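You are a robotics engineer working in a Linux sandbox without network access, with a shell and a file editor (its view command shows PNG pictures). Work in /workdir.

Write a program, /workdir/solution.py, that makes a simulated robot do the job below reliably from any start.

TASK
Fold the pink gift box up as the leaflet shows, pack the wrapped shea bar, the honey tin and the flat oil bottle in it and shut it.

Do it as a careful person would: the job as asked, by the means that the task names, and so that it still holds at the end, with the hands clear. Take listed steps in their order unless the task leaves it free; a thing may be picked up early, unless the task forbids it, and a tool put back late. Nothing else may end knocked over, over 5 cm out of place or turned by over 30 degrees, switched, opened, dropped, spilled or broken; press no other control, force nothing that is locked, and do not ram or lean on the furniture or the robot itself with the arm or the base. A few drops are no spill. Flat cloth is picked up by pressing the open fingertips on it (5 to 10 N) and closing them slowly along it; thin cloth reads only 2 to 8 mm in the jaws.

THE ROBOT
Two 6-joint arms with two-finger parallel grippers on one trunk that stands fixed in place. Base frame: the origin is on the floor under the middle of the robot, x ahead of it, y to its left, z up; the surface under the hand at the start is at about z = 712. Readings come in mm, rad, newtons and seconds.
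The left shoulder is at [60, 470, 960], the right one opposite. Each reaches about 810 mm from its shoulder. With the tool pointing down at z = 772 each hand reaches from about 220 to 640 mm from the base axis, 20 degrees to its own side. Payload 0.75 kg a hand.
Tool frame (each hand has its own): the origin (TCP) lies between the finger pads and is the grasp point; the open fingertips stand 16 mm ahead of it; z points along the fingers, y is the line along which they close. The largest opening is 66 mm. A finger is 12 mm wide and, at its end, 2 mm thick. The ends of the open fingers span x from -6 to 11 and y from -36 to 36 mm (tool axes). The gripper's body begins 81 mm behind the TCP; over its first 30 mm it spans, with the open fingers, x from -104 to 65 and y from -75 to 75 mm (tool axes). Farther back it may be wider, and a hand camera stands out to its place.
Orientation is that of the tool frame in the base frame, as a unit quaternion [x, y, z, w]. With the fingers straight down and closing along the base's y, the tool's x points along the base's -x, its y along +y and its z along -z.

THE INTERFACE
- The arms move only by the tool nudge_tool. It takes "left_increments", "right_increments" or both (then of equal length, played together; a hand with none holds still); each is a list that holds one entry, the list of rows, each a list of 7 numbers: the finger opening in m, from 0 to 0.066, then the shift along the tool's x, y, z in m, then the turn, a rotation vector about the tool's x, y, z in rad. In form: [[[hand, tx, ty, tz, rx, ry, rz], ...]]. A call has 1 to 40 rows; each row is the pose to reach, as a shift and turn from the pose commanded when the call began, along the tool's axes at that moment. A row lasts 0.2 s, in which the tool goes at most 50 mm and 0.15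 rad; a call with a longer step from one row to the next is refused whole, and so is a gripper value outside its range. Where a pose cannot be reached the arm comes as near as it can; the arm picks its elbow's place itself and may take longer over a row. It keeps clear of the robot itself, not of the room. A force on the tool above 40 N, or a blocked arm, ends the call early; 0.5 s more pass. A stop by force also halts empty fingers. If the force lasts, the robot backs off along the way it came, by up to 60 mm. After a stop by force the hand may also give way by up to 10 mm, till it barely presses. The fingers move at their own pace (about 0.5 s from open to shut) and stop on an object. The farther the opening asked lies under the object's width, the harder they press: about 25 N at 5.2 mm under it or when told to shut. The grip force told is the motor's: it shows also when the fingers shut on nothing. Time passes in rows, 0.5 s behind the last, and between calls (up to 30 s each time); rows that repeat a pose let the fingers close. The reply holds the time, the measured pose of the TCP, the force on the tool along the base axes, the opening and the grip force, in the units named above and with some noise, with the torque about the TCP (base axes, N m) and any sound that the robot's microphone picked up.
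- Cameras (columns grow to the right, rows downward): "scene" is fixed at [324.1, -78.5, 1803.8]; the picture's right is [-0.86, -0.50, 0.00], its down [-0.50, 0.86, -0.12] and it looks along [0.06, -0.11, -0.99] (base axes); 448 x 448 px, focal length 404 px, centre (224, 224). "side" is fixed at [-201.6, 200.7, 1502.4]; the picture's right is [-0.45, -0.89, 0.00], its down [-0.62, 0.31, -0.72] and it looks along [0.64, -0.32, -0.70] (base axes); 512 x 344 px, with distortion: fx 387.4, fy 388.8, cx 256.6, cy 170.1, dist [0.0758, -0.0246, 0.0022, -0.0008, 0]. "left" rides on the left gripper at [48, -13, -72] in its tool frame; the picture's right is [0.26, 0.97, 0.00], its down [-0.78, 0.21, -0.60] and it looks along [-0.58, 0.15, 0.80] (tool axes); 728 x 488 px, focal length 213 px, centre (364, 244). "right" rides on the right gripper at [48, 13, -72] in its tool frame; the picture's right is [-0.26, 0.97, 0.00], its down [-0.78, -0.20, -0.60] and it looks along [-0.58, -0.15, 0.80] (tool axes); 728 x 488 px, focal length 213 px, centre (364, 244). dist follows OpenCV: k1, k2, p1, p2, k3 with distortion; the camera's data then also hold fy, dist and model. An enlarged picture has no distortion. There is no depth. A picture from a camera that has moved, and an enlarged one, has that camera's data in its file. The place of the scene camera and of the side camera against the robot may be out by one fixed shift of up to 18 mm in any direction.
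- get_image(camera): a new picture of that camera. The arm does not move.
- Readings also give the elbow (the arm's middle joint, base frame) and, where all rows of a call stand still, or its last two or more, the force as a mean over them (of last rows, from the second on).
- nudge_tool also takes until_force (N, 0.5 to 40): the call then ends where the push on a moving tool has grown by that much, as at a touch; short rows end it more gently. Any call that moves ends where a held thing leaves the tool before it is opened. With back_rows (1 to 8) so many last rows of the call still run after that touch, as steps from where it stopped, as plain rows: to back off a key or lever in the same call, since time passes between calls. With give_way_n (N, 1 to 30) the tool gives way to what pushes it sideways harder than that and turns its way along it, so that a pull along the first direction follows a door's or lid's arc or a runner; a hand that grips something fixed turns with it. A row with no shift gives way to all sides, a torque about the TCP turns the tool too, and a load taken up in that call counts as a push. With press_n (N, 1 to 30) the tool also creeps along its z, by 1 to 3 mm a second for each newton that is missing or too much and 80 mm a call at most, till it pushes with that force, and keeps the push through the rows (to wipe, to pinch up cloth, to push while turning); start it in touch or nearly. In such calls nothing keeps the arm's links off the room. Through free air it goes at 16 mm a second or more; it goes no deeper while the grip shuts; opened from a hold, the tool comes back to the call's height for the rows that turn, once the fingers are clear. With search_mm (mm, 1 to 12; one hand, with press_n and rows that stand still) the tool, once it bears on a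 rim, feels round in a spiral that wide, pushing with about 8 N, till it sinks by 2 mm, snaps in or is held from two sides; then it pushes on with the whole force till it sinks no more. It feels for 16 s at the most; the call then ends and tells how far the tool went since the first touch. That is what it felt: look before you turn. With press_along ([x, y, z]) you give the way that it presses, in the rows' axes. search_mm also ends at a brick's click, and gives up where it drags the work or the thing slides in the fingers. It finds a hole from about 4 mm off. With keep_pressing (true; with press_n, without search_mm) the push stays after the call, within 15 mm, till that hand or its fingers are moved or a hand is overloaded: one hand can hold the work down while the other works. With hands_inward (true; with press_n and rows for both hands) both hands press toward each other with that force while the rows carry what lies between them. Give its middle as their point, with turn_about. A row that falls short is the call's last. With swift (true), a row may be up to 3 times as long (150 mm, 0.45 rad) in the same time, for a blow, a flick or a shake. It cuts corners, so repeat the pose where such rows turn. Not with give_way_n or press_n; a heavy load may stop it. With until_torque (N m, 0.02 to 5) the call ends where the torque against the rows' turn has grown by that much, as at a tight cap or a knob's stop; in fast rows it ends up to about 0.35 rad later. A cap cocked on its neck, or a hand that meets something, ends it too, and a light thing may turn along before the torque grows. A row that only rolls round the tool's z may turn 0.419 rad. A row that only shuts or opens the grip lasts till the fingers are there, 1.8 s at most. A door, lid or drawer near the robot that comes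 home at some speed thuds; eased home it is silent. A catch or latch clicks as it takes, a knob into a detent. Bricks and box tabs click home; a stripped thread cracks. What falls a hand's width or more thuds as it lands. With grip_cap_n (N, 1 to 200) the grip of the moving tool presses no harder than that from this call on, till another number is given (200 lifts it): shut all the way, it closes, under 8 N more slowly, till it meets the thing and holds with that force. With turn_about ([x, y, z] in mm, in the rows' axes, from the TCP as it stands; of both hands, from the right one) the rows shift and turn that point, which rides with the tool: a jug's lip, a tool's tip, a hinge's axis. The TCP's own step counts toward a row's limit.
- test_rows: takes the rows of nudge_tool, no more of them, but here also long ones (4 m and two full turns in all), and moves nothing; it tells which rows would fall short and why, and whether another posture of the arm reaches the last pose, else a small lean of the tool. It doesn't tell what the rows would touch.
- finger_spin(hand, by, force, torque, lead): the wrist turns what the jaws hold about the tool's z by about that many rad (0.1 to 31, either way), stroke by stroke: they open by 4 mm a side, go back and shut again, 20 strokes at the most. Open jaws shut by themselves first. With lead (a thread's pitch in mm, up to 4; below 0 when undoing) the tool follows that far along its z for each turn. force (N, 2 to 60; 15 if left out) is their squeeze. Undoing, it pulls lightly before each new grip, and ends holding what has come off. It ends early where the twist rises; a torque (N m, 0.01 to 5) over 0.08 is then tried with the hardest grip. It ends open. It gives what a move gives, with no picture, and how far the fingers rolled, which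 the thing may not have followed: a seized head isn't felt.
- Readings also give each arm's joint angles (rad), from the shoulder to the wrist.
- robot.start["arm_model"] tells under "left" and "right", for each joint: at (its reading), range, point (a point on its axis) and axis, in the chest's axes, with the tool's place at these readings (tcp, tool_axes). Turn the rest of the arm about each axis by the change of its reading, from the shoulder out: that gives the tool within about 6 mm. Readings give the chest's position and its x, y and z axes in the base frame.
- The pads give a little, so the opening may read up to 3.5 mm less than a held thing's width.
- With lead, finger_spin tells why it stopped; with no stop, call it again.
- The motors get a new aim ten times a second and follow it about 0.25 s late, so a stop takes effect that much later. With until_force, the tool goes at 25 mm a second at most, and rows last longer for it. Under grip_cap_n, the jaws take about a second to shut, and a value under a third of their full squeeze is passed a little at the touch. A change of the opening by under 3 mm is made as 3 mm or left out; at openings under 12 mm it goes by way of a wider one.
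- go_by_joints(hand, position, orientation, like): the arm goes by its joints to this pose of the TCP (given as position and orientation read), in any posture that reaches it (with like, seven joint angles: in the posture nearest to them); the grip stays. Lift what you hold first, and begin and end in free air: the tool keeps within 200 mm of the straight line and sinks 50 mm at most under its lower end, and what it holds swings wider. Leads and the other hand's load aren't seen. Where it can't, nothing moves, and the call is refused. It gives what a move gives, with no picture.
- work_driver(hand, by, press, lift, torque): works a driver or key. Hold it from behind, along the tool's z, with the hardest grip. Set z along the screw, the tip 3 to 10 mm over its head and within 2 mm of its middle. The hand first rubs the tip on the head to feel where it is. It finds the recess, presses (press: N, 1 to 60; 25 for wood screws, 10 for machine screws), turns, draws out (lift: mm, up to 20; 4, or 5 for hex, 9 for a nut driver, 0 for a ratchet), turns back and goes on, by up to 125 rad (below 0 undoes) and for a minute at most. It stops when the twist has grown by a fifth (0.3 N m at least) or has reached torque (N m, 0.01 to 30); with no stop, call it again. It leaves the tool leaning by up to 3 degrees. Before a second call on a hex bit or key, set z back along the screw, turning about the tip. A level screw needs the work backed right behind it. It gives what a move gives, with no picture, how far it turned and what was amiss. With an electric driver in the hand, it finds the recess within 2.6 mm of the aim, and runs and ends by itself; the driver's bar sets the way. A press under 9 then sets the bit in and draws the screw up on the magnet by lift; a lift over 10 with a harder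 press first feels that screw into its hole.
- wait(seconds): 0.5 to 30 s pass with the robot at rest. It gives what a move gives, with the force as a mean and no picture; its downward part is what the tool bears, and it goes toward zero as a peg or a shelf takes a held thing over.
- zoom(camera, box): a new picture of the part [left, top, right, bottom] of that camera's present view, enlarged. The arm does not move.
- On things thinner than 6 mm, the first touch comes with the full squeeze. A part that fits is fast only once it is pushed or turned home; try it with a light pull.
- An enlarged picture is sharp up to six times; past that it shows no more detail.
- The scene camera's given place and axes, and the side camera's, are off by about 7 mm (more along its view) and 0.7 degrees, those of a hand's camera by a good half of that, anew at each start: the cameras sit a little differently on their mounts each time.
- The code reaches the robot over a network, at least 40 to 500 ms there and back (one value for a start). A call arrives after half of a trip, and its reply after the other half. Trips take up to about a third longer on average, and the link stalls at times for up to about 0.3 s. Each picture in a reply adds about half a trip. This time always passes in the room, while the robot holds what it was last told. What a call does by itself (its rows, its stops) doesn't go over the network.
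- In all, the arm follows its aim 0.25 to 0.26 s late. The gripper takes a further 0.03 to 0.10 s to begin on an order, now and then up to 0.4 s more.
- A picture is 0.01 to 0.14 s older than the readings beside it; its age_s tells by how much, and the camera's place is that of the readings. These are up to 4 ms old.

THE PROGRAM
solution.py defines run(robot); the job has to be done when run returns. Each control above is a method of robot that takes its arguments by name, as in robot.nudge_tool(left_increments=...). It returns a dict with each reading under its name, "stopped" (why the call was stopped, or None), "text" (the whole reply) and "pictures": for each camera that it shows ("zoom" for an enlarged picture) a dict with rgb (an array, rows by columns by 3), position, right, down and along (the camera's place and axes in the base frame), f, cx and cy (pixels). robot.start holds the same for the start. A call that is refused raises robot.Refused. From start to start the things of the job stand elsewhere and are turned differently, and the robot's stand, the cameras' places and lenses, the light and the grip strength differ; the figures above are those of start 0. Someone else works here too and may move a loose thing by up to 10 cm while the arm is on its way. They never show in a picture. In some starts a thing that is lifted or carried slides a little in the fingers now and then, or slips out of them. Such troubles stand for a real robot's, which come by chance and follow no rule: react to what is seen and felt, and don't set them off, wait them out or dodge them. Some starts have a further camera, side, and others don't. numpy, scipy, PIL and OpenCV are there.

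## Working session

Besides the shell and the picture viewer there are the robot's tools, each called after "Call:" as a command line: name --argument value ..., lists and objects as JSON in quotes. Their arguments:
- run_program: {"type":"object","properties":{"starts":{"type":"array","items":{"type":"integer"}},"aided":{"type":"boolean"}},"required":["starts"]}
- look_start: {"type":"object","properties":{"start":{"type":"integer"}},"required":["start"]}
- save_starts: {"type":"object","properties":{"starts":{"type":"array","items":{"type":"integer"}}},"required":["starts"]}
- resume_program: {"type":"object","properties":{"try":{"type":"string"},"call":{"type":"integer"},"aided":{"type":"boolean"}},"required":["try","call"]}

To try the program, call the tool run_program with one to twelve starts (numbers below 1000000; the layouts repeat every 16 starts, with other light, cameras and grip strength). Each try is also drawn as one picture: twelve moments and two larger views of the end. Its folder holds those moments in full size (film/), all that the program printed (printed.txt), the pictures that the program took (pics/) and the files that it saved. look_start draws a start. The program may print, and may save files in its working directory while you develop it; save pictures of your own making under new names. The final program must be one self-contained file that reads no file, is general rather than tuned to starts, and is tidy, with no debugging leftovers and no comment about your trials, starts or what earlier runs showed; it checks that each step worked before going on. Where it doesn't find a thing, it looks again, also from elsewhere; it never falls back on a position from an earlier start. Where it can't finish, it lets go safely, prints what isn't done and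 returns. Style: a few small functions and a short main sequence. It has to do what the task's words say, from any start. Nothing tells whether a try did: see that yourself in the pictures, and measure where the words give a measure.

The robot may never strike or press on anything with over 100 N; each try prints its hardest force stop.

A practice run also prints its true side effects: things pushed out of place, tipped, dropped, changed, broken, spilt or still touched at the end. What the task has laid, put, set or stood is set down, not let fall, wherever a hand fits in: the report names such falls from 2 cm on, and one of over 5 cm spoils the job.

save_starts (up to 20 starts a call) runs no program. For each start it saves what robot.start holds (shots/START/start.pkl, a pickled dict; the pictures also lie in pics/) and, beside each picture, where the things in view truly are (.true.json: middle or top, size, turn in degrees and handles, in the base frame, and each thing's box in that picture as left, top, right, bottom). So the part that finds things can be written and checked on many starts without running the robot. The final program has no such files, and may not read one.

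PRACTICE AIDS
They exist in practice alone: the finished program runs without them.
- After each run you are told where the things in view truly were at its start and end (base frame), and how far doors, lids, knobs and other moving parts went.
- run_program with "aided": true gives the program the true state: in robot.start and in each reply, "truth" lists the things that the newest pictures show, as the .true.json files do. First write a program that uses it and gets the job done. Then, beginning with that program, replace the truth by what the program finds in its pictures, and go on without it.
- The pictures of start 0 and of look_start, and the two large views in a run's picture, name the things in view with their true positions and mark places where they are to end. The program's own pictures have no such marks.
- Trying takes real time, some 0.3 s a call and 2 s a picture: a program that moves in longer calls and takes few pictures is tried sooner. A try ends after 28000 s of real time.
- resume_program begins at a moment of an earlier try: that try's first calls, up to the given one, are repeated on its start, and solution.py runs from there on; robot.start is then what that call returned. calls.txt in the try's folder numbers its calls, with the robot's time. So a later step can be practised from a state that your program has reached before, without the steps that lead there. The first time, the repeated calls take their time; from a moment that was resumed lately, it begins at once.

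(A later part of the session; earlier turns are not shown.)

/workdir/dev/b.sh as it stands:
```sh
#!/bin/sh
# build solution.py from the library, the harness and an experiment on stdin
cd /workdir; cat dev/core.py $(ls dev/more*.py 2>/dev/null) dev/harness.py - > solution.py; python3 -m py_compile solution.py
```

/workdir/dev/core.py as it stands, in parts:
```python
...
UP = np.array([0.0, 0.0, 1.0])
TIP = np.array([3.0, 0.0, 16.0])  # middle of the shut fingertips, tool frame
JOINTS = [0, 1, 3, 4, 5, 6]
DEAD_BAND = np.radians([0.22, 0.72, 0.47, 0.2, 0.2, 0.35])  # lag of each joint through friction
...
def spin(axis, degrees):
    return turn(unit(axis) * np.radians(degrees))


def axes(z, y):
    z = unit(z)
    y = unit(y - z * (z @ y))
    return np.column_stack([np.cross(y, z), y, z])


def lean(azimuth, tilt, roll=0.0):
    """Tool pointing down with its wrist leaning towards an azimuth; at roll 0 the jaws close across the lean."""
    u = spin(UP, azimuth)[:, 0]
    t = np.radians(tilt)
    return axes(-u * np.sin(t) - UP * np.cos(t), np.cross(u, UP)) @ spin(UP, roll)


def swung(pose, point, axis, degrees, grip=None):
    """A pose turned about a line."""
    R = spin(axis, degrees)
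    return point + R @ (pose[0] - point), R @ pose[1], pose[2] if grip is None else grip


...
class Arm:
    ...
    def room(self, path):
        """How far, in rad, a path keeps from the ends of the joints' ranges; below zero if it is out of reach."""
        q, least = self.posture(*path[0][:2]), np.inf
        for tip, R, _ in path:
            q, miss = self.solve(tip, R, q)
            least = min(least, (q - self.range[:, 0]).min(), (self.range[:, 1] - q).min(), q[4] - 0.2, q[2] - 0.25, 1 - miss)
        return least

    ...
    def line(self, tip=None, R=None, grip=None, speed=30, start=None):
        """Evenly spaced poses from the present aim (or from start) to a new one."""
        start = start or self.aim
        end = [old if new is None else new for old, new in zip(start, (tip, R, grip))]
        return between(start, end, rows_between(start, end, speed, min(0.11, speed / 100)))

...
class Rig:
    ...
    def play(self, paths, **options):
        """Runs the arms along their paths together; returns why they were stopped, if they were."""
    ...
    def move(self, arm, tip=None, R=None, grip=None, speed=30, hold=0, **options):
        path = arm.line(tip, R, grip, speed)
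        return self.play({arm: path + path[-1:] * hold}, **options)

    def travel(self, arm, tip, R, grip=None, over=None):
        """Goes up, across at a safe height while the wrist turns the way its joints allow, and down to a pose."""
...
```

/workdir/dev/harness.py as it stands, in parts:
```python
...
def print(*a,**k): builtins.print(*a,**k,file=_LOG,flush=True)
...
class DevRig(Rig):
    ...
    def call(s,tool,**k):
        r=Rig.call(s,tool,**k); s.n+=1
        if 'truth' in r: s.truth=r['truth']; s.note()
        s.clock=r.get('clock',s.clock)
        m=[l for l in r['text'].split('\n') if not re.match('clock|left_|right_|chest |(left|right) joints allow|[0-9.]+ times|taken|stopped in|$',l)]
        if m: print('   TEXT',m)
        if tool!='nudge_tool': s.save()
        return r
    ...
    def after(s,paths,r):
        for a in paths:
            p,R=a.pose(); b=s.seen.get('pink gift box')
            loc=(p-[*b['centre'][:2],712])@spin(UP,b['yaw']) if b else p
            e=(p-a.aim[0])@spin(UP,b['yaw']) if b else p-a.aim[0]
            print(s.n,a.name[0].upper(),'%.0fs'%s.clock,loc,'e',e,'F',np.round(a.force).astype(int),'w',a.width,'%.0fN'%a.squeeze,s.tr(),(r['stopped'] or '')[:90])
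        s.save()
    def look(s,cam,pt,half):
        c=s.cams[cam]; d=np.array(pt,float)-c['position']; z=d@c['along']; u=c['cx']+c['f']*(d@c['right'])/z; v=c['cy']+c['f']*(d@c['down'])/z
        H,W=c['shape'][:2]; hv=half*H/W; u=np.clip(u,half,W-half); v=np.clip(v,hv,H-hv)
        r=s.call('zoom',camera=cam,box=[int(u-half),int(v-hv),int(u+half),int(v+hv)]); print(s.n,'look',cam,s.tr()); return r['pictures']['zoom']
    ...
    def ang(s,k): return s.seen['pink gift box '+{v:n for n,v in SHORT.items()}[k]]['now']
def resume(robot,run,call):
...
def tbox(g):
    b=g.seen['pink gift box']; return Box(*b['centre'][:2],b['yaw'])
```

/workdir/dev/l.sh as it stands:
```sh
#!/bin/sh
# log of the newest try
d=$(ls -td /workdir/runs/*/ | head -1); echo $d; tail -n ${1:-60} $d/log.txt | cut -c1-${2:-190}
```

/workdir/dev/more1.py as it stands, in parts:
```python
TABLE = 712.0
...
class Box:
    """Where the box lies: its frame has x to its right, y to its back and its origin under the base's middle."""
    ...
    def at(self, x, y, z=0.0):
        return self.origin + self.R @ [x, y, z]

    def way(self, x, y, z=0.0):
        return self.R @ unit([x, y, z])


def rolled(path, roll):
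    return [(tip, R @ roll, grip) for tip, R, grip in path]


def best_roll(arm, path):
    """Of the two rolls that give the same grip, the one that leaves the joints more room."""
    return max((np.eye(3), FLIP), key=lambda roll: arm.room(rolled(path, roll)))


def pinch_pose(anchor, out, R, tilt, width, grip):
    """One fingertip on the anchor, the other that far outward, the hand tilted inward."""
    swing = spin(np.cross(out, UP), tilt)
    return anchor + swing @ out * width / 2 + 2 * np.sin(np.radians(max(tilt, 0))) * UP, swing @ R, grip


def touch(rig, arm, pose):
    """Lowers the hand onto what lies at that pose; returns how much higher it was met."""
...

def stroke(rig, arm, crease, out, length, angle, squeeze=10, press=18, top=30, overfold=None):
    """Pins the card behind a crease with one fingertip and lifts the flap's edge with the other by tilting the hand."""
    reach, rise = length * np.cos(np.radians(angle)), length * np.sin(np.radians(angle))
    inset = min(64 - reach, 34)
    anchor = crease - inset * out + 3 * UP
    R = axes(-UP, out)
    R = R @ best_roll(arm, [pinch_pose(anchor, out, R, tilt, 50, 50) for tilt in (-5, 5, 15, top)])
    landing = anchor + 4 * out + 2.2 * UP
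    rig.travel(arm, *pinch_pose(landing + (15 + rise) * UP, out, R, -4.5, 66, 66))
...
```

```bash
cd /workdir; dev/l.sh 100
```

```text
/workdir/runs/024_start15/
== stroke RS 0.1
8 R 17s [109.2   1.   16.7] e [ 1.5  1.  -1. ] F [ 0 -2  1] w 65.9 0N (399 -144 714 y179 t0)  
9 R 19s [108.4  -0.2   9.1] e [ 0.7 -0.2 -0.6] F [-1 -3  2] w 65.9 0N (399 -144 714 y179 t0)  
10 R 20s [107.9  -0.4   5.2] e [ 0.2 -0.4  2.5] F [-3 -5 14] w 65.9 0N (399 -144 714 y179 t0)  
11 R 22s [101.4  -1.9   7.6] e [-0.3 -1.9  2.5] F [-1 -2  1] w 65.9 0N (400 -144 714 y179 t0)  
12 R 24s [104.7  -0.5   3.9] e [ 3.  -1.5 -0.2] F [-3 -2 14] w 58.5 8N (400 -143 713 y179 t0)  
13 R 26s [99.4 -0.4 19.3] e [ 2.5 -1.5 -2.3] F [-6 -5 21] w 55.4 6N (400 -143 713 y179 t0) RS=39 
14 R 28s [103.   -1.2  22.6] e [ 0.7 -2.2 -0.4] F [2 3 0] w 65.5 0N (403 -143 713 y179 t0) RS=14 
15 R 29s [86.5  0.1 57.7] e [-0.9 -1.  -1.4] F [ 0  1 -1] w 65.5 0N (403 -143 713 y179 t0) RS=14 
16 R 30s [86.4  0.2 97.3] e [-1.  -0.9 -1.7] F [ 0  0 -1] w 65.5 0N (403 -143 713 y179 t0) RS=14 
17 look scene (403 -143 713 y179 t0) RS=14
== stroke RS 14.9
18 R 39s [106.7   1.8  29.3] e [ 0.6  1.8 -0.7] F [0 0 2] w 65.5 0N (403 -143 713 y179 t0) RS=14 
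19 R 41s [106.4   0.9   8.9] e [ 0.3  0.9 -0.7] F [-1 -1  0] w 65.5 0N (403 -143 713 y179 t0) RS=14 
20 R 42s [106.1   0.3   5.1] e [0.  0.3 2.5] F [-2 -4 11] w 65.5 0N (403 -143 713 y179 t0) RS=14 
21 R 44s [99.4 -2.7  8.6] e [-0.7 -2.7  3.5] F [-2 -2  0] w 65.5 0N (404 -143 713 y179 t0) RS=14 
22 R 46s [102.1  -1.    3.7] e [ 2.  -1.1 -0.3] F [-3 -1 12] w 58.1 6N (404 -143 713 y179 t0) RS=14 
23 R 48s [95.5 -1.2 19. ] e [ 1.5 -1.2 -1.9] F [-6 -6 23] w 52.3 4N (404 -143 713 y179 t0) RS=56 
24 R 50s [100.9   0.1  22.6] e [-0.8 -2.8 -0.4] F [3 3 0] w 65.9 0N (408 -142 713 y178 t0) RS=25 
25 R 51s [87.1  0.3 58.5] e [ 0.4 -2.3 -0.5] F [-1  0 -2] w 65.9 0N (408 -142 713 y178 t0) RS=25 
26 R 52s [87.5  0.8 98.3] e [ 0.8 -1.8 -0.7] F [ 0  1 -2] w 65.9 0N (408 -142 713 y178 t0) RS=25 
27 look scene (408 -142 713 y178 t0) RS=25
== stroke RS 25.1
28 R 56s [104.6   0.4  36.8] e [ 1.5  0.4 -1.3] F [0 1 0] w 65.9 0N (408 -142 713 y178 t0) RS=25 
29 R 58s [104.4   0.2   8.9] e [ 1.2  0.2 -0.7] F [-1 -4  2] w 65.9 0N (408 -142 713 y178 t0) RS=25 
30 R 59s [104.4   0.8   4.9] e [1.3 0.8 2.3] F [-4 -6 14] w 65.9 0N (408 -142 713 y178 t0) RS=25 
31 R 60s [94.8 -1.9  7. ] e [-1.3 -1.9  2.1] F [-2 -3  1] w 65.9 0N (408 -142 713 y178 t0) RS=25 
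32 R 63s [97.2 -1.3  3.8] e [ 2.1 -2.3  0.1] F [-2 -1 12] w 57.7 7N (407 -141 713 y178 t0) RS=26 
33 R 65s [88.2 -1.4 17.1] e [ 0.6 -2.4 -2.7] F [-6 -6 22] w 46.0 0N (407 -141 713 y178 t0) RS=75 
34 R 67s [76.7 -1.7 10.6] e [ 2.4 -2.6 -1.5] F [-5 -3 23] w 19.9 0N (407 -141 713 y178 t0) RS=110 
36 R 74s [97.7 -1.2 22.3] e [-2.1 -1.4 -0.5] F [3 3 0] w 65.5 0N (414 -142 713 y178 t0) RS=62 
37 R 75s [82.7 -0.4 57. ] e [-1.1 -0.6 -1.8] F [-1  0 -2] w 65.5 0N (413 -142 713 y178 t0) RS=62 
38 R 77s [83.1  0.3 97.4] e [-0.8  0.2 -1.3] F [ 0  0 -2] w 65.5 0N (413 -142 713 y178 t0) RS=62 
39 look scene (413 -142 713 y178 t0) RS=62
== stroke RS 62.5
40 R 80s [89.3  0.4 59. ] e [-0.1  0.4 -1.4] F [0 0 2] w 65.5 0N (413 -142 713 y178 t0) RS=62 
41 R 82s [89.6 -0.4  8.3] e [ 0.2 -0.4 -1.3] F [-2 -2  1] w 65.5 0N (413 -142 713 y178 t0) RS=62 
42 R 83s [87.8 -0.9  5. ] e [-1.6 -0.9  2.4] F [-2 -4 12] w 65.9 0N (413 -142 713 y178 t0) RS=62 
43 R 85s [82.2 -2.2  6.4] e [-0.2 -2.2  1.4] F [-2 -1  2] w 65.5 0N (413 -142 713 y178 t0) RS=62 
44 R 87s [78.7 -1.8  3.8] e [ 1.1 -1.8 -0.2] F [-3 -2 10] w 49.9 0N (412 -142 713 y178 t0) RS=63 
45 R 89s [77.3 -2.  19.2] e [-3.5 -2.1 -2.9] F [-3 -4 21] w 56.2 0N (415 -142 713 y178 t0) RS=82 
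46 R 92s [65.3 -2.2 11.9] e [ 0.  -2.3 -1.3] F [-5 -5 22] w 26.1 0N (415 -142 713 y178 t0) RS=127 
48 R 98s [83.3 -1.3 22.3] e [-1.8 -1.5 -0.6] F [4 3 1] w 65.9 0N (418 -142 713 y178 t0) RS=73 
49 R 100s [71.1 -1.8 59.1] e [ 1.1 -2.   0.3] F [ 0  1 -2] w 65.9 0N (418 -142 713 y178 t0) RS=73 
50 R 101s [71.  -1.5 97.7] e [ 1.  -1.7 -1.2] F [ 0  0 -2] w 65.9 0N (418 -142 713 y178 t0) RS=73 
51 look scene (418 -142 713 y178 t0) RS=73
== stroke LS 0.2
52 R 109s [-105.8   -0.5   13.8] e [ 1.9 -0.5 -4. ] F [-6 -5  1] w 65.9 0N (418 -142 713 y178 t0) RS=73 
53 R 111s [-110.1   -3.6    9.8] e [-2.4 -3.6  0.2] F [2 1 1] w 65.9 0N (418 -142 713 y178 t0) RS=73 
54 R 112s [-108.4   -1.9    3.8] e [-0.7 -1.9  1.2] F [-9 -6  9] w 65.5 0N (418 -142 713 y178 t0) RS=73 
55 R 114s [-104.    -0.4    3.4] e [-3.3 -0.4 -0.4] F [8 3 1] w 65.9 0N (418 -142 713 y178 t0) RS=73 
56 R 117s [-106.8    0.     2.8] e [-1.   1.2  0.1] F [ 0 -1  7] w 56.2 2N (413 -143 713 y178 t0) RS=73 
57 R 119s [-102.2    0.5   18.3] e [-0.4  1.8 -2. ] F [ 6  3 12] w 53.8 0N (412 -143 713 y178 t0) RS=73 
58 R 121s [-106.7   -1.4   23.2] e [-0.3 -0.1  1.5] F [-3 -3  1] w 65.9 0N (410 -143 713 y178 t0) RS=73 
59 R 122s [-89.4  -0.5  53.4] e [ 1.9  0.8 -4.3] F [ 2  3 -2] w 65.9 0N (410 -143 713 y178 t0) RS=73 
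60 R 124s [-90.6  -3.2  94.7] e [ 0.7 -1.9 -3. ] F [ 0  0 -2] w 65.9 0N (410 -143 713 y178 t0) RS=73 
61 look scene (410 -143 713 y178 t0) RS=73
== stroke LS 0.4
62 R 128s [-105.9   -1.9   14.5] e [ 1.8 -1.9 -3.5] F [-2 -2  2] w 65.9 0N (410 -143 713 y178 t0) RS=73 
63 R 129s [-106.    -1.2    5.4] e [ 1.7 -1.2 -4.3] F [-5 -3  2] w 65.9 0N (410 -143 713 y178 t0) RS=73 
64 R 131s [-108.1   -2.2    4. ] e [-0.5 -2.2  1.3] F [-8 -6 11] w 65.1 0N (410 -143 713 y178 t0) RS=73 
65 R 132s [-104.2   -1.1    3.9] e [-3.5 -1.1 -0.1] F [8 4 2] w 65.9 0N (410 -143 713 y178 t0) RS=73 
66 R 135s [-106.3   -0.3    2.8] e [-2.6 -0.2 -0. ] F [4 2 5] w 56.6 4N (407 -143 713 y178 t0) LS=0 RS=73 
67 R 137s [-101.4   -1.2   18.4] e [-0.5  0.7 -2. ] F [ 4  4 13] w 54.2 0N (405 -143 713 y177 t0) RS=73 
68 R 139s [-105.8    0.6   21.9] e [-0.4 -0.1  0. ] F [-2 -2  0] w 65.5 0N (403 -142 713 y178 t0) RS=73 
69 R 140s [-88.8   2.3  54.7] e [ 1.6  1.6 -3.2] F [ 3  2 -2] w 65.5 0N (403 -142 713 y178 t0) RS=73 
70 R 142s [-89.1   0.4  96.7] e [ 1.3 -0.4 -1.2] F [ 0  0 -2] w 65.5 0N (403 -142 713 y178 t0) RS=73 
71 look scene (403 -142 713 y178 t0) RS=73
== stroke LS 0.1
72 R 146s [-105.7    0.2   11.5] e [ 2.   0.2 -6.2] F [-4 -3  2] w 65.5 0N (403 -142 713 y178 t0) RS=73 
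73 R 147s [-107.1   -1.1    5.7] e [ 0.6 -1.1 -3.9] F [-5 -3  2] w 65.5 0N (403 -142 713 y178 t0) RS=73 
74 R 149s [-108.4   -1.9    3.9] e [-0.7 -1.9  1.3] F [-8 -5 11] w 64.7 0N (403 -142 713 y178 t0) RS=73 
75 R 150s [-104.3   -1.     3.8] e [-3.6 -1.  -0.1] F [7 4 1] w 65.9 1N (403 -142 713 y178 t0) RS=73 
76 R 153s [-106.1   -2.9    2.6] e [-1.4  0.  -0.2] F [2 0 6] w 57.3 2N (399 -143 713 y177 t0) RS=73 
77 R 156s [-99.4  -1.2  18. ] e [ 0.4  0.7 -2.3] F [ 6  4 12] w 53.0 0N (399 -142 713 y177 t0) LS=1 RS=73 
78 R 157s [-105.    -1.2   22. ] e [0.3 0.9 0.2] F [-2 -2  0] w 65.9 0N (396 -142 713 y177 t0) LS=1 RS=72 
79 R 158s [-88.7  -2.4  54.2] e [ 1.6  0.4 -3.5] F [ 2  3 -3] w 65.9 0N (396 -143 713 y177 t0) LS=1 RS=72 
80 R 160s [-88.7  -3.1  95.6] e [ 1.6 -0.3 -2.2] F [ 1  0 -2] w 65.9 0N (396 -143 713 y177 t0) LS=1 RS=72 
81 look scene (396 -143 713 y177 t0) LS=1 RS=72
== stroke LS 1.6
82 R 164s [-104.3    1.    13.9] e [ 3.4  1.  -5. ] F [-4 -3  1] w 65.9 0N (396 -143 713 y177 t0) LS=1 RS=72 
83 R 165s [-106.1   -0.8    7.7] e [ 1.6 -0.8 -1.9] F [-6 -4  2] w 65.9 0N (396 -143 713 y177 t0) LS=1 RS=72 
84 R 167s [-107.9   -1.6    3.9] e [-0.2 -1.6  1.3] F [-8 -5 11] w 65.5 0N (396 -143 713 y177 t0) LS=1 RS=72 
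85 R 168s [-103.1   -0.     3.9] e [-2.4 -0.   0. ] F [7 3 0] w 65.9 0N (396 -143 713 y177 t0) LS=1 RS=72 
86 R 171s [-106.1    0.8    2.9] e [-0.3  1.1  0.1] F [ 0 -1  5] w 57.3 1N (391 -143 713 y177 t0) LS=1 RS=72 
87 R 173s [-101.7    0.    18.2] e [ 0.1  2.1 -2.2] F [ 4  4 12] w 53.8 3N (390 -143 713 y176 t0) LS=39 RS=72 
88 R 175s [-105.9    0.6   21.7] e [ 1.5  0.  -0.1] F [-2 -2  1] w 65.5 0N (387 -142 713 y177 t0) LS=14 RS=72 
89 R 176s [-90.9   2.3  54.7] e [ 1.5  1.8 -3.1] F [ 2  2 -2] w 65.5 0N (387 -142 713 y177 t0) LS=14 RS=72 
90 R 178s [-91.8   0.5  94.5] e [ 0.6 -0.1 -3.3] F [ 0  0 -1] w 65.5 0N (387 -142 713 y177 t0) LS=14 RS=72 
91 look scene (387 -142 713 y177 t0) LS=14 RS=72
```

```bash
cd /workdir; python3 - <<'E'
s=open('dev/more1.py').read()
i=s.index('def stroke')
s=s[:i]+'''def stroke(rig, arm, crease, out, length, angle, first=-2.0, squeeze=11, press=24, top=30, overfold=None):
    """Pins the card behind a crease with one fingertip and lifts the flap's edge with the other by tilting the hand."""
    reach, rise = length * np.cos(np.radians(angle)), length * np.sin(np.radians(angle))
    inset = min(64 - reach, 34)
    anchor = crease - inset * out + 3 * UP
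    R = axes(-UP, out)
    R = R @ best_roll(arm, [pinch_pose(anchor, out, R, tilt, 50, 50) for tilt in (-5, 5, 15, top)])
    landing = anchor + 4 * out + 2.2 * UP
    rig.travel(arm, *pinch_pose(landing + (15 + rise) * UP, out, R, -4.5, 66, 66))
    anchor = anchor + touch(rig, arm, pinch_pose(landing, out, R, -4.5, 66, 66)) * UP
    arm.push = 0 * UP
    rig.move(arm, *pinch_pose(anchor + 2.2 * UP - 3 * out, out, R, -4.5, 66, 66), speed=4)
    arm.push = -press * UP
    anchor = anchor - out
    width = inset + reach
    rig.play({arm: [pinch_pose(anchor - 2 * out, out, R, first, 66, 66)] * 2})
    path = [pinch_pose(anchor, out, R, first, width - 2, width - 10)] * 2
    for tilt in np.linspace(4, top, 5):
        lead = np.arcsin(min(0.7, (rise + inset * np.sin(np.radians(tilt))) / length))
        width = length * np.cos(lead) + inset * np.cos(np.radians(tilt)) - 2
        path.append(pinch_pose(anchor, out, R, tilt, width, width - 10))
    rig.play({arm: path}, grip_cap_n=squeeze)
    if overfold:
        last = inset * np.sin(np.radians(overfold)) / np.sin(np.radians(overfold - top)) + 4
        rig.play({arm: [pinch_pose(anchor, out, R, top, w, w - 2) for w in np.linspace(width - 8, last, 8)]})
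        rig.call("wait", seconds=3)
    width = arm.width
    arm.push = -3 * UP
    rig.play({arm: [pinch_pose(anchor, out, R, top, w, w) for w in np.linspace(width + 3, 66, 2 + int((66 - width) / 8))]})
    arm.push = 0 * UP
    rig.move(arm, arm.aim[0] - 30 * arm.aim[1][:, 2] + 10 * UP)
'''
open('dev/more1.py','w').write(s)
h=open('dev/harness.py').read()
h=h.replace("'F',np.round(a.force).astype(int),","'t%.1f/%.1f'%tuple(np.degrees(np.arcsin([R[2,1],a.aim[1][2,1]]))),'F',np.round(a.force).astype(int),")
open('dev/harness.py','w').write(h)
E
dev/b.sh <<'E'
def run(robot):
    g=resume(robot,'024_start15',51)
    for k,s in(('LS',-1),):
        for i in range(5):
            b=tbox(g); a=g.ang(k); print('== stroke',k,a)
            stroke(g,g.right,b.at(86.5*s,0),b.way(s,0),48.3,a,overfold=(None if a<22 else 110 if a<45 else 155))
            g.move(g.right,g.right.aim[0]+[0,0,40])
            g.look('scene',b.at(0,0),60)
            if g.ang(k)>70: break
E
```

```text
(no output)
```

Call:
resume_program --try "024_start15" --call 51 --aided true

```text
start 15: the program ran to its end; ended at 203 s after 44 calls; force stops 0; side effects: none; picture: runs/025_start15/film.png
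truly, at the start (base frame, mm): pink gift box middle [432.0, -93.0, 713.0], turned 178.0 degrees; wrapped shea bar middle [586.0, 116.0, 722.0], turned -154.0 degrees; pink gift box inside top [432.0, -94.0, 715.0], turned 178.0 degrees; honey tin middle [274.0, 125.0, 722.0], turned -2.0 degrees; flat oil bottle middle [470.0, 131.0, 721.0], turned 162.0 degrees; pink gift box right side middle [321.0, -88.0, 713.0], turned to 0.0 degrees (shut 90.0, open 0.0); pink gift box right front ear middle [325.0, 9.0, 713.0], turned to -0.0 degrees (shut 90.0, open 0.0); pink gift box right back ear middle [317.0, -183.0, 713.0], turned to 0.0 degrees (shut 90.0, open 0.0); pink gift box front wall middle [436.0, 3.0, 713.0], turned to -0.0 degrees (shut 90.0, open 0.0); pink gift box back wall middle [428.0, -188.0, 713.0], turned to -0.0 degrees (shut 90.0, open 0.0); pink gift box wall top middle [437.0, 30.0, 713.0], turned to -0.0 degrees (shut 90.0, open 0.0); pink gift box inner wall middle [438.0, 57.0, 713.0], turned to 0.0 degrees (shut 90.0, open 0.0); pink gift box right lid wing middle [324.0, -278.0, 713.0], turned to 0.0 degrees (shut 90.0, open 0.0); pink gift box left side middle [542.0, -97.0, 713.0], turned to 0.0 degrees (shut 90.0, open 0.0); blue dish middle [396.0, 270.0, 719.0], turned 0.0 degrees; pink gift box lid middle [424.0, -279.0, 713.0], turned to -0.0 degrees (shut 90.0, open 0.0)
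truly, at the end (base frame, mm): pink gift box middle [376.0, -143.0, 713.0], turned 180.0 degrees; wrapped shea bar middle [586.0, 116.0, 722.0], turned -154.0 degrees; pink gift box inside top [376.0, -145.0, 715.0], turned 180.0 degrees; honey tin middle [274.0, 125.0, 722.0], turned -2.0 degrees; flat oil bottle middle [470.0, 131.0, 721.0], turned 162.0 degrees; pink gift box left side middle [466.0, -144.0, 737.0], turned to 80.4 degrees (shut 90.0, open 0.0); pink gift box left front ear middle [467.0, -46.0, 737.0], turned to -1.2 degrees (shut 90.0, open 0.0); pink gift box left back ear middle [466.0, -239.0, 737.0], turned to -1.3 degrees (shut 90.0, open 0.0); pink gift box front wall middle [376.0, -47.0, 714.0], turned to 0.3 degrees (shut 90.0, open 0.0); pink gift box back wall middle [375.0, -239.0, 714.0], turned to 0.0 degrees (shut 90.0, open 0.0); pink gift box wall top middle [377.0, -20.0, 714.0], turned to -0.0 degrees (shut 90.0, open 0.0); pink gift box right side middle [282.0, -142.0, 737.0], turned to 72.7 degrees (shut 90.0, open 0.0); pink gift box inner wall middle [377.0, 7.0, 714.0], turned to 0.0 degrees (shut 90.0, open 0.0); pink gift box right front ear middle [283.0, -45.0, 736.0], turned to 0.0 degrees (shut 90.0, open 0.0); pink gift box right back ear middle [281.0, -238.0, 736.0], turned to 0.4 degrees (shut 90.0, open 0.0); pink gift box left lid wing middle [474.0, -333.0, 714.0], turned to 0.2 degrees (shut 90.0, open 0.0)
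truly, parts that move: pink gift box right side turns from 90 (shut) to 0 (open) degrees: 0 at the start, 0 to 127.6 on the way, 72.7 at the end; pink gift box right front ear turns from 90 (shut) to 0 (open) degrees: -0 at the start, -0 to -0 on the way, 0 at the end; pink gift box right back ear turns from 90 (shut) to 0 (open) degrees: 0 at the start, 0 to 0.4 on the way, 0.4 at the end; pink gift box front wall turns from 90 (shut) to 0 (open) degrees: -0 at the start, -0 to 0.4 on the way, 0.3 at the end; pink gift box back wall turns from 90 (shut) to 0 (open) degrees: -0 at the start, -0 to 0.2 on the way, 0 at the end; pink gift box wall top turns from 90 (shut) to 0 (open) degrees: -0 at the start, -0 to -0 on the way, -0 at the end; pink gift box inner wall turns from 90 (shut) to 0 (open) degrees: 0 at the start, 0 to 0 on the way, 0 at the end; pink gift box right lid wing turns from 90 (shut) to 0 (open) degrees: 0 at the start, 0 to 0.2 on the way, 0.2 at the end
```

```bash
cd /workdir; dev/l.sh 100
```

```text
/workdir/runs/025_start15/
== stroke LS 0.2
52 R 109s [-107.4   -2.3   14.7] e [ 0.3 -2.3 -3.1] t4.8/4.5 F [2 0 0] w 65.9 0N (418 -142 713 y178 t0) RS=73 
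53 R 111s [-106.5   -1.4    6.8] e [ 1.2 -1.4 -2.8] t5.2/4.5 F [-6 -4  1] w 65.9 0N (418 -142 713 y178 t0) RS=73 
54 R 112s [-108.6   -2.2    3.6] e [-0.9 -2.2  1. ] t4.8/4.5 F [-8 -5 10] w 65.5 0N (418 -142 713 y178 t0) RS=73 
55 R 114s [-104.    -0.8    3.8] e [-3.3 -0.8  0.2] t4.5/4.5 F [7 4 1] w 65.9 0N (418 -142 713 y178 t0) RS=73 
56 R 115s [-103.9   -0.     2.4] e [-3.1 -0.  -0.4] t2.3/2.0 F [ 9  4 32] w 65.5 0N (418 -142 713 y178 t0) RS=73 
57 R 123s [-97.3  -0.3  19.4] e [-0.8  0.4 -0.4] t-29.7/-30.0 F [ 8  5 17] w 58.1 6N (417 -141 713 y177 t0) LS=42 RS=73 
58 R 124s [-103.8   -4.    23.5] e [ 0.5 -1.9  2. ] t-29.8/-30.0 F [-2 -3  1] w 65.9 0N (412 -142 713 y177 t0) LS=16 RS=73 
59 R 125s [-87.1  -2.5  53.7] e [ 2.2 -0.7 -3.8] t-29.3/-30.0 F [ 3  3 -4] w 65.9 0N (412 -142 713 y177 t0) LS=16 RS=73 
60 R 127s [-88.2  -2.1  94.2] e [ 1.2 -0.3 -3.3] t-29.4/-30.0 F [ 0  1 -2] w 65.9 0N (412 -142 713 y177 t0) LS=16 RS=73 
61 look scene (412 -142 713 y177 t0) LS=16 RS=73
== stroke LS 16.4
62 R 131s [-104.    -0.5   27.2] e [ 1.8 -0.5 -4.1] t5.4/4.5 F [0 1 2] w 65.9 0N (412 -142 713 y177 t0) LS=16 RS=73 
63 R 133s [-105.2   -1.9    6. ] e [ 0.5 -1.9 -3.7] t5.3/4.5 F [-5 -3  0] w 65.9 0N (412 -142 713 y177 t0) LS=16 RS=73 
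64 R 134s [-106.8   -2.6    3.7] e [-1.  -2.6  1.1] t4.9/4.5 F [-8 -5 11] w 65.1 0N (412 -142 713 y177 t0) LS=16 RS=73 
65 R 136s [-102.    -1.5    3.8] e [-3.3 -1.5  0. ] t4.6/4.5 F [8 5 2] w 65.9 0N (412 -142 713 y177 t0) LS=16 RS=73 
66 R 137s [-101.4   -1.     2.7] e [-2.6 -1.  -0.3] t2.3/2.0 F [ 9  4 29] w 65.5 0N (412 -142 713 y177 t0) LS=16 RS=73 
67 R 144s [-92.8   0.2  18.8] e [ 0.3  0.2 -0.3] t-29.5/-30.0 F [ 6  4 16] w 53.4 5N (411 -142 713 y177 t0) LS=61 RS=73 
68 R 146s [-105.6   -3.4   24.2] e [-0.2 -3.   2.5] t-29.6/-30.0 F [-3 -3  2] w 65.9 0N (403 -142 713 y177 t0) LS=27 RS=72 
69 R 148s [-89.   -2.1  53.9] e [ 1.4 -1.7 -3.7] t-29.6/-30.0 F [ 2  2 -3] w 65.9 0N (403 -142 713 y177 t0) LS=27 RS=72 
70 R 149s [-88.6  -0.9  95. ] e [ 1.8 -0.5 -2.6] t-29.4/-30.0 F [ 0  1 -3] w 65.9 0N (403 -142 713 y177 t0) LS=27 RS=72 
71 look scene (403 -142 713 y177 t0) LS=27 RS=72
== stroke LS 27.5
72 R 153s [-101.1   -1.5   35.7] e [ 1.1 -1.5 -4.3] t5.3/4.5 F [0 0 2] w 65.9 0N (403 -142 713 y177 t0) LS=27 RS=72 
73 R 154s [-100.7   -1.6    6. ] e [ 1.5 -1.6 -3.6] t5.4/4.5 F [-4 -3  1] w 65.9 0N (403 -142 713 y177 t0) LS=27 RS=72 
74 R 156s [-103.1   -2.     3.8] e [-0.8 -2.   1.2] t4.6/4.5 F [-5 -4  9] w 65.5 0N (403 -142 713 y177 t0) LS=27 RS=72 
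75 R 157s [-98.9  -0.8   3.7] e [-3.7 -0.8 -0.1] t4.5/4.5 F [ 5  2 -2] w 65.9 0N (403 -142 713 y177 t0) LS=27 RS=72 
76 R 159s [-96.   -1.4   2.6] e [-0.6 -1.4 -0.5] t2.5/2.0 F [ 3  1 30] w 65.5 0N (403 -142 713 y177 t0) LS=27 RS=72 
77 R 166s [-81.   -1.9  15. ] e [ 5.8 -1.9 -3.2] t-28.7/-30.0 F [ 3  4 17] w 41.3 0N (403 -142 713 y177 t0) LS=90 RS=72 
78 R 168s [-73.6  -1.7  10.9] e [ 1.2 -1.7 -0.4] t-29.8/-30.0 F [ 6  5 15] w 23.0 0N (403 -142 713 y177 t0) LS=113 RS=72 
80 R 174s [-106.8   -1.2   23.2] e [ 1.  -1.3  1.4] t-29.6/-30.0 F [-2 -2  1] w 65.5 0N (388 -143 713 y178 t0) LS=64 RS=72 
81 R 176s [-91.1  -0.   54.5] e [ 1.8  0.1 -3.2] t-29.5/-30.0 F [ 2  2 -2] w 65.5 0N (388 -143 713 y178 t0) LS=64 RS=72 
82 R 177s [-91.5  -0.9  96.2] e [ 1.4 -0.8 -1.5] t-29.4/-30.0 F [ 0 -1 -2] w 65.5 0N (388 -143 713 y178 t0) LS=64 RS=72 
83 look scene (388 -143 713 y178 t0) LS=64 RS=72
== stroke LS 64.3
84 R 181s [-86.5  -0.6  58.1] e [ 2.9 -0.6 -3.1] t5.1/4.5 F [0 1 1] w 65.5 0N (388 -143 713 y178 t0) LS=64 RS=72 
85 R 183s [-87.1  -0.5   7. ] e [ 2.3 -0.5 -2.6] t5.1/4.5 F [-3 -3  2] w 65.5 0N (388 -143 713 y178 t0) LS=64 RS=72 
86 R 184s [-88.1  -1.2   4.4] e [ 1.3 -1.2  1.8] t5.1/4.5 F [-7 -6 10] w 64.7 0N (388 -143 713 y178 t0) LS=64 RS=72 
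87 R 186s [-85.1  -0.2   3.9] e [-2.7 -0.2 -0.5] t4.5/4.5 F [ 6  3 -1] w 65.9 1N (388 -143 713 y178 t0) LS=64 RS=72 
88 R 187s [-84.6   0.6   2.9] e [-2.1  0.6 -0.8] t2.5/2.0 F [ 5  1 32] w 65.5 0N (388 -143 713 y178 t0) LS=64 RS=72 
89 R 190s [-75.3  -0.2  18.4] e [ 4.  -0.1 -2.9] t-29.1/-30.0 F [ 3  3 15] w 53.0 0N (387 -143 713 y178 t0) LS=89 RS=72 
90 R 192s [-64.    0.7  11.2] e [-2.1  0.7  0. ] t-29.9/-30.0 F [ 6  2 14] w 22.2 6N (387 -143 713 y178 t0) LS=137 RS=72 LFE=-2 LBE=-2 
92 R 199s [-90.7   1.3  24.7] e [ 1.3 -1.4  2.4] t-29.9/-30.0 F [-1 -2 -1] w 65.9 0N (376 -143 713 y180 t0) LS=80 RS=72 LFE=-1 LBE=-1 
93 R 200s [-75.    1.7  55.6] e [ 2.  -0.5 -2.7] t-29.6/-30.0 F [ 1  2 -2] w 65.9 0N (376 -143 713 y180 t0) LS=80 RS=72 LFE=-1 LBE=-1 
94 R 202s [-76.1   1.7  95.4] e [ 0.9 -0.5 -2.9] t-29.9/-30.0 F [ 0  0 -2] w 65.9 0N (376 -143 713 y180 t0) LS=80 RS=72 LFE=-1 LBE=-1 
95 look scene (376 -143 713 y180 t0) LS=80 RS=72 LFE=-1 LBE=-1
```

```bash
cd /workdir; cat > dev/more2.py <<'E'


def azimuth(v):
    return np.degrees(np.arctan2(v[1], v[0]))


def pin(rig, arm, point, towards, least=0, force=15):
    """Presses the open fingertips on the card, the wrist leaning out of the other hand's way."""
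    poses = [lean(azimuth(towards), tilt, roll) for tilt in range(least, 46, 5) for roll in (0, 180)]
    R = next((R for R in poses if arm.room([(point + 40 * UP, R, 66), (point, R, 66)]) > 0.12), None)
    rig.travel(arm, point + 25 * UP, R, 66, over=TABLE + 110)
    rise = touch(rig, arm, (point, R, 66))
    arm.push = -force * UP
    rig.move(arm, point + rise * UP, hold=1)


def withdraw(rig, arm, height=110, grip=None):
    arm.push = 0 * UP
    rig.move(arm, arm.aim[0] - 25 * arm.aim[1][:, 2], grip=grip, speed=12)
    rig.move(arm, np.r_[arm.aim[0][:2], TABLE + height])


def swing_panel(rig, arm, pose, point, axis, degrees, back):
    """Takes a panel by its faces, turns it about its crease, waits and eases it back to where it will rest."""
    arc = [swung(pose, point, axis, a, 0) for a in np.linspace(0, degrees, int(abs(degrees) / 7) + 2)]
    roll = best_roll(arm, arc)
    pose, arc = (pose[0], pose[1] @ roll, pose[2]), rolled(arc, roll)
    rig.travel(arm, pose[0] - 35 * pose[1][:, 2], pose[1], pose[2], over=TABLE + 100)
    rig.move(arm, pose[0], speed=12, hold=1)
    rig.play({arm: arc[:1] * 3}, grip_cap_n=20)
    rig.play({arm: arc})
    rig.call("wait", seconds=3)
    rig.play({arm: arc[:-int(back / 7) - 2:-1]})
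    rig.move(arm, grip=18, hold=2)
    withdraw(rig, arm)


def carry(rig, arm, box, goal, x):
    """Slides the blank to another place by one of its standing sides."""
    poses = [(b.at(x, 0, 33), axes(-UP, b.way(1, 0)), 0) for b in (box, goal)]
    path = poses[:1] + arm.line(*poses[1], speed=15, start=poses[0])
    path = rolled(path, best_roll(arm, path))
    rig.travel(arm, path[0][0] + 35 * UP, path[0][1], 44, over=TABLE + 90)
    rig.move(arm, path[0][0], speed=12, hold=1)
    rig.play({arm: path[:1] * 3}, grip_cap_n=20)
    rig.play({arm: path + path[-1:]})
    rig.move(arm, grip=34, hold=2)
    withdraw(rig, arm)


def fold_ear(rig, arm, box, sx, sy, degrees=132):
    side = spin(box.way(0, sx), 4)
    foot = box.at(86.5 * sx, 68 * sy, 1.5)
    pose = (foot + side @ box.R @ [0, 33 * sy, 31], side @ axes(-UP, box.way(1, 0)), 40)
    swing_panel(rig, arm, pose, foot, side @ UP * sx * sy, degrees, 48)
E
dev/b.sh <<'E'
def run(robot):
    g=resume(robot,'025_start15',95)
    L,R=g.left,g.right
    carry(g,R,tbox(g),Box(340,-70,180),-86.5)
    g.look('scene',tbox(g).at(0,0),60); b=tbox(g)
    pin(g,R,b.at(0,190,3),b.way(0,1))
    for sx in(1,-1):
        print('== ear',sx); fold_ear(g,L,b,sx,-1)
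        g.look('side',tbox(g).at(0,0),90); b=tbox(g)
    withdraw(g,R)
    pin(g,L,b.at(0,-150,3),b.way(0,-1),least=15)
    for sx in(1,-1):
        print('== ear',sx); fold_ear(g,R,b,sx,1)
        g.look('side',tbox(g).at(0,0),90); b=tbox(g)
    withdraw(g,L)
    g.look('side',tbox(g).at(0,0),90)
E
```

```text
(no output)
```

Call:
resume_program --try "025_start15" --call 95 --aided true

```text
start 15: the program crashed; ended at 275 s after 25 calls; force stops 0; side effects: kit box lid is still touched; kit box left front ear is still touched; picture: runs/026_start15/film.png
truly, at the start (base frame, mm): pink gift box middle [432.0, -93.0, 713.0], turned 178.0 degrees; wrapped shea bar middle [586.0, 116.0, 722.0], turned -154.0 degrees; pink gift box inside top [432.0, -94.0, 715.0], turned 178.0 degrees; honey tin middle [274.0, 125.0, 722.0], turned -2.0 degrees; flat oil bottle middle [470.0, 131.0, 721.0], turned 162.0 degrees; pink gift box right side middle [321.0, -88.0, 713.0], turned to 0.0 degrees (shut 90.0, open 0.0); pink gift box right front ear middle [325.0, 9.0, 713.0], turned to -0.0 degrees (shut 90.0, open 0.0); pink gift box right back ear middle [317.0, -183.0, 713.0], turned to 0.0 degrees (shut 90.0, open 0.0); pink gift box front wall middle [436.0, 3.0, 713.0], turned to -0.0 degrees (shut 90.0, open 0.0); pink gift box back wall middle [428.0, -188.0, 713.0], turned to -0.0 degrees (shut 90.0, open 0.0); pink gift box wall top middle [437.0, 30.0, 713.0], turned to -0.0 degrees (shut 90.0, open 0.0); pink gift box inner wall middle [438.0, 57.0, 713.0], turned to 0.0 degrees (shut 90.0, open 0.0); pink gift box right lid wing middle [324.0, -278.0, 713.0], turned to 0.0 degrees (shut 90.0, open 0.0); pink gift box left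 side middle [542.0, -97.0, 713.0], turned to 0.0 degrees (shut 90.0, open 0.0); blue dish middle [396.0, 270.0, 719.0], turned 0.0 degrees; pink gift box lid middle [424.0, -279.0, 713.0], turned to -0.0 degrees (shut 90.0, open 0.0)
truly, at the end (base frame, mm): pink gift box middle [339.0, -69.0, 714.0], turned 179.0 degrees; wrapped shea bar middle [586.0, 116.0, 722.0], turned -154.0 degrees; pink gift box inside top [339.0, -70.0, 715.0], turned 179.0 degrees; honey tin middle [270.0, 131.0, 722.0], turned -6.0 degrees; flat oil bottle middle [470.0, 131.0, 721.0], turned 162.0 degrees; pink gift box lid middle [337.0, -255.0, 713.0], turned to 0.9 degrees (shut 90.0, open 0.0); pink gift box left front ear middle [429.0, 28.0, 737.0], turned to -0.3 degrees (shut 90.0, open 0.0); pink gift box back wall middle [338.0, -164.0, 714.0], turned to -1.2 degrees (shut 90.0, open 0.0); pink gift box lid flap middle [336.0, -341.0, 713.0], turned to 0.1 degrees (shut 90.0, open 0.0); pink gift box right lid wing middle [237.0, -257.0, 714.0], turned to 0.2 degrees (shut 90.0, open 0.0); pink gift box front wall middle [340.0, 27.0, 714.0], turned to 0.6 degrees (shut 90.0, open 0.0); pink gift box wall top middle [340.0, 55.0, 714.0], turned to -0.0 degrees (shut 90.0, open 0.0); pink gift box left side middle [428.0, -69.0, 738.0], turned to 85.1 degrees (shut 90.0, open 0.0); pink gift box left lid wing middle [437.0, -259.0, 714.0], turned to 0.2 degrees (shut 90.0, open 0.0); pink gift box inner wall middle [341.0, 82.0, 714.0], turned to 0.0 degrees (shut 90.0, open 0.0); pink gift box right back ear middle [245.0, -162.0, 737.0], turned to 0.3 degrees (shut 90.0, open 0.0)
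truly, parts that move: pink gift box right side turns from 90 (shut) to 0 (open) degrees: 0 at the start, 0 to 86.8 on the way, 73.3 at the end; pink gift box right front ear turns from 90 (shut) to 0 (open) degrees: -0 at the start, -0 to 130.1 on the way, 74.5 at the end; pink gift box right back ear turns from 90 (shut) to 0 (open) degrees: 0 at the start, 0 to 0.4 on the way, 0.3 at the end; pink gift box front wall turns from 90 (shut) to 0 (open) degrees: -0 at the start, -0 to 0.6 on the way, 0.6 at the end; pink gift box back wall turns from 90 (shut) to 0 (open) degrees: -0 at the start, -2.4 to 0.1 on the way, -1.2 at the end; pink gift box wall top turns from 90 (shut) to 0 (open) degrees: -0 at the start, -0 to -0 on the way, -0 at the end; pink gift box inner wall turns from 90 (shut) to 0 (open) degrees: 0 at the start, 0 to 0 on the way, 0 at the end; pink gift box right lid wing turns from 90 (shut) to 0 (open) degrees: 0 at the start, 0 to 0.2 on the way, 0.2 at the end
Traceback (most recent call last):
  File "solution.py", line 439, in run
    print('== ear',sx); fold_ear(g,L,b,sx,-1)
                        ~~~~~~~~^^^^^^^^^^^^^
  File "solution.py", line 370, in fold_ear
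    swing_panel(rig, arm, pose, foot, side @ UP * sx * sy, degrees, 48)
    ~~~~~~~~~~~^^^^^^^^^^^^^^^^^^^^^^^^^^^^^^^^^^^^^^^^^^^^^^^^^^^^^^^^
  File "solution.py", line 346, in swing_panel
    rig.play({arm: arc})
    ~~~~~~~~^^^^^^^^^^^^
  File "solution.py", line 201, in play
    plans = {arm: arm.commands(path + path[-1:] * (count - len(path))) for arm, path in paths.items()}
                  ~~~~~~~~~~~~^^^^^^^^^^^^^^^^^^^^^^^^^^^^^^^^^^^^^^^^
  File "solution.py", line 175, in commands
    raise RuntimeError(f"{self.name} hand cannot reach {tip} by {miss:.0f}: {q}")
RuntimeError: left hand cannot reach [401.6 -20.  746.3] by 0: [0.9 1.2 0.5 0.1 1.4 1.6]
```

```bash
cd /workdir; dev/l.sh 100
```

```text
/workdir/runs/026_start15/
96 R 211s [-84.1  -0.6  66.5] e [ 2.4 -0.6 -1.5] t-0.6/-0.0 F [1 0 1] w 44.9 0N (376 -143 713 y180 t0) LS=80 RS=72 LFE=-1 LBE=-1 
97 R 213s [-84.   -0.5  31. ] e [ 2.5 -0.5 -2. ] t-0.8/-0.0 F [-1  0  1] w 44.9 0N (376 -143 713 y180 t0) LS=80 RS=72 LFE=-1 LBE=-1 
98 R 217s [-87.1  -1.2  28.8] e [ 3.4  0.4 -4.2] t-0.9/0.0 F [0 0 4] w 2.0 20N (372 -143 713 y179 t0) LS=89 RS=72 LFE=-1 LBE=-1 
99 R 219s [-86.2   0.4  31.1] e [ 1.3 -1.6 -1.9] t-0.7/0.0 F [-3 -4  1] w 2.0 20N (339 -68 715 y180 t1) LS=88 RS=72 LFE=-1 LBE=-1 
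100 R 222s [-87.7  -1.5  31.1] e [ 0.9 -2.  -1.9] t-0.6/0.0 F [ 3  1 -1] w 33.9 0N (338 -68 714 y179 t0) LS=80 RS=72 LFE=-1 LBE=-1 
101 R 223s [-86.8  -0.4  54.2] e [ 1.7 -0.9 -3.8] t-0.9/0.0 F [ 0  0 -3] w 33.9 0N (338 -68 714 y179 t0) LS=80 RS=72 LFE=-1 LBE=-1 
102 R 225s [-87.6  -0.9 106.4] e [ 0.9 -1.4 -3.6] t-0.9/0.0 F [ 1  0 -1] w 33.9 0N (338 -68 714 y179 t0) LS=80 RS=72 LFE=-1 LBE=-1 
103 look scene (338 -68 714 y179 t0) LS=80 RS=72 LFE=-1 LBE=-1
104 R 233s [  1.7 188.3  27.3] e [ 1.7 -1.7 -0.7] t0.2/-0.0 F [0 0 0] w 65.9 0N (338 -68 714 y179 t0) LS=80 RS=72 LBE=-1 
105 R 235s [  2.2 188.3   8.4] e [ 2.2 -1.7 -1.6] t0.5/-0.0 F [-2 -1  2] w 65.9 0N (338 -68 714 y179 t0) LS=80 RS=72 LBE=-1 
106 R 236s [  1.3 188.2   4.7] e [ 1.3 -1.8  1.7] t0.3/-0.0 F [-5 -4 15] w 65.9 0N (338 -68 714 y179 t0) LS=80 RS=72 LBE=-1 
107 R 238s [  1.2 188.4   4.7] e [ 1.2 -1.6 -0. ] t0.2/-0.0 F [ 2  2 18] w 65.9 0N (338 -68 714 y179 t0) LS=80 RS=72 LBE=-1 
== ear 1
108 L 243s [  90.5 -102.    65.3] e [-0.6 -1.  -2.1] t4.6/4.0 F [1 0 2] w 40.2 0N (338 -68 714 y179 t0) RS=72 
   TEXT ["left hand out of reach, approached as far as the arm can: row 3 (row 3: the arm would meet the robot's body; short by 8.0 mm and 0.0 rad)"]
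109 L 245s [  88.5 -104.4   38.9] e [-0.2 -3.4  6.5] t4.1/4.0 F [-2  4  4] w 40.2 0N (338 -68 714 y179 t0) RS=72 
110 L 248s [  89.  -103.4   38.7] e [-0.7 -2.4  6.2] t4.4/4.0 F [ 0 -1  7] w 2.0 20N (339 -68 714 y179 t0) RS=86 RFE=0 
111 L 253s [ 61.7 -43.   41.8] e [-3.5  3.9  7.6] t-2.6/-2.7 F [ 0 -1  0] w 2.3 21N (339 -69 715 y179 t0) RS=84 RFE=129 LBE=-1 BW=-2 LID=2 
113 L 260s [ 53.7 -66.5  41.8] e [-3.1  1.3  7.1] t-0.2/-0.0 F [ 4 -7 -1] w 2.0 20N (339 -68 714 y179 t0) RS=83 RFE=89 FW=0 BW=-1 LID=1 
114 L 261s [ 54.4 -69.1  40.6] e [-2.3 -1.3  5.8] t-0.6/-0.0 F [ 2 -4 -1] w 17.9 0N (339 -68 714 y179 t0) RS=75 RFE=78 FW=0 BW=-1 LID=1 
115 L 263s [ 56.7 -72.4  61.3] e [-1.8 -4.6  1.7] t-1.3/-0.0 F [ 2 -4 -2] w 17.9 0N (339 -68 714 y179 t0) RS=73 RFE=74 FW=0 BW=-1 LID=0 
116 L 264s [ 56.3 -69.8 112.1] e [-2.2 -2.   2.1] t-0.9/-0.0 F [ 0  0 -1] w 17.9 0N (339 -68 714 y179 t0) RS=73 RFE=74 LBE=-1 FW=0 BW=-1 LID=0 
117 look side (339 -68 714 y179 t0) RS=73 RFE=74 LBE=-1 FW=0 BW=-1 LID=0
== ear -1
118 L 269s [ -91.1 -102.5   71.4] e [-0.  -1.5  4. ] t-4.2/-4.0 F [1 1 1] w 40.2 0N (339 -68 714 y179 t0) LS=80 LFE=-1 LBE=-1 FW=0 BW=-1 LID=0 
119 L 271s [ -89.5 -104.6   35.4] e [-0.9 -2.6  3. ] t-4.1/-4.0 F [ 1 -1  2] w 40.2 0N (339 -69 714 y179 t0) LS=80 LFE=-1 FW=0 BW=-1 LID=0 
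120 L 274s [ -87.9 -106.4   30.6] e [ 0.8 -4.4 -1.9] t-4.7/-4.0 F [ 5 -3  5] w 2.0 21N (339 -69 714 y179 t0) LS=85 FW=0 BW=-1 LID=0 
```

```bash
cd /workdir; python3 - <<'E'
s=open('dev/core.py').read()
s=s.replace('''            least = min(least, (q - self.range[:, 0]).min(), (self.range[:, 1] - q).min(), q[4] - 0.2, q[2] - 0.25, 1 - miss)
''','''            body = tip + (BODY - TIP) @ R.T
            clear = np.maximum(body[:, 0] - TRUNK[0], body[:, 2] - TRUNK[1]).min() / 100
            least = min(least, (q - self.range[:, 0]).min(), (self.range[:, 1] - q).min(), q[4] - 0.2, q[2] - 0.25, 1 - miss, clear)
''')
s=s.replace('''JOINTS = [''','''BODY = np.array([[x, side * y, -81] for x, y in ((-104, 30), (-20, 75), (20, 75), (65, 30)) for side in (-1, 1)])
TRUNK = (180, 840)  # the robot's own body lies behind this x and below this z
JOINTS = [''')
open('dev/core.py','w').write(s)
E
cat >> dev/more2.py <<'E'


def finger_pose(point, out, R, tilt, width, grip):
    """The inner fingertip on a point, the hand tilted inward."""
    swing = spin(np.cross(out, UP), tilt)
    return point + swing @ out * width / 2, swing @ R, grip


def along(degrees):
    return np.array([np.cos(np.radians(degrees)), np.sin(np.radians(degrees))])


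def roll_path(box, lifted, r=25):
    """Path of a fingertip that raises the front wall and rolls the inner wall over it and down."""
    out, foot = box.way(0, -1), box.at(0, -71.7, 1.5)
    R = axes(-UP, out)
    path = []
    stages = [(0, lifted, -42, 0), (20, lifted + 3, -42, 0), (45, lifted + 8, -34, 0), (70, lifted + 15, -22, 12), (90, lifted + 25, -10, 30),
              (91, 90, 0, 50), (91, 115, 0, 36), (91, 180, 0, 10)]
    for stage, steps in zip(zip(stages, stages[1:]), (4, 4, 4, 4, 5, 4, 10)):
        for wall, bend, tilt, width in np.linspace(*stage, steps, endpoint=False):
            facing = wall + bend
            gap = 2.5 + (46 - r) * np.sin(np.radians(max(0, 113 + tilt - facing)))
            u, z = 48.1 * along(wall) + 6.9 * along(wall + bend / 2) + r * along(facing) + gap * along(facing - 90)
            if bend >= 115:
                width = 2.5 - u
            path.append(finger_pose(foot + u * out + max(z, 2) * UP, out, R, tilt, width, width))
    return path
E
dev/b.sh <<'E'
def run(robot):
    g=resume(robot,'026_start15',117)
    L,R=g.left,g.right
    g.move(L,np.array([330,120,900.]))
    withdraw(g,R)
    carry(g,R,tbox(g),Box(370,-125,180),-86.5)
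    g.look('scene',tbox(g).at(0,0),90); b=tbox(g)
    pin(g,L,b.at(0,-150,3),b.way(0,-1),least=15)
    for sx in(1,-1):
        print('== ear',sx); fold_ear(g,R,b,sx,1,136)
        g.look('side',tbox(g).at(0,0),90); b=tbox(g)
    withdraw(g,L); g.move(L,np.array([330,200,900.]))
    a=0
    for i in range(3):
        stroke(g,R,b.at(0,-123),b.way(0,-1),49.5,a)
        g.look('side',tbox(g).at(0,0),90); b=tbox(g); a=g.ang('IW')+g.ang('WT')
        if a>22: break
    withdraw(g,R)
    carry(g,R,tbox(g),Box(395,-45,-150),86.5)
    g.look('scene',tbox(g).at(0,0),90); b=tbox(g)
    pin(g,R,b.at(0,190,3),b.way(0,1))
    fold_ear(g,L,b,-1,-1,136)
    withdraw(g,R)
    g.look('side',tbox(g).at(0,0),90)
E
```

```text
(no output)
```

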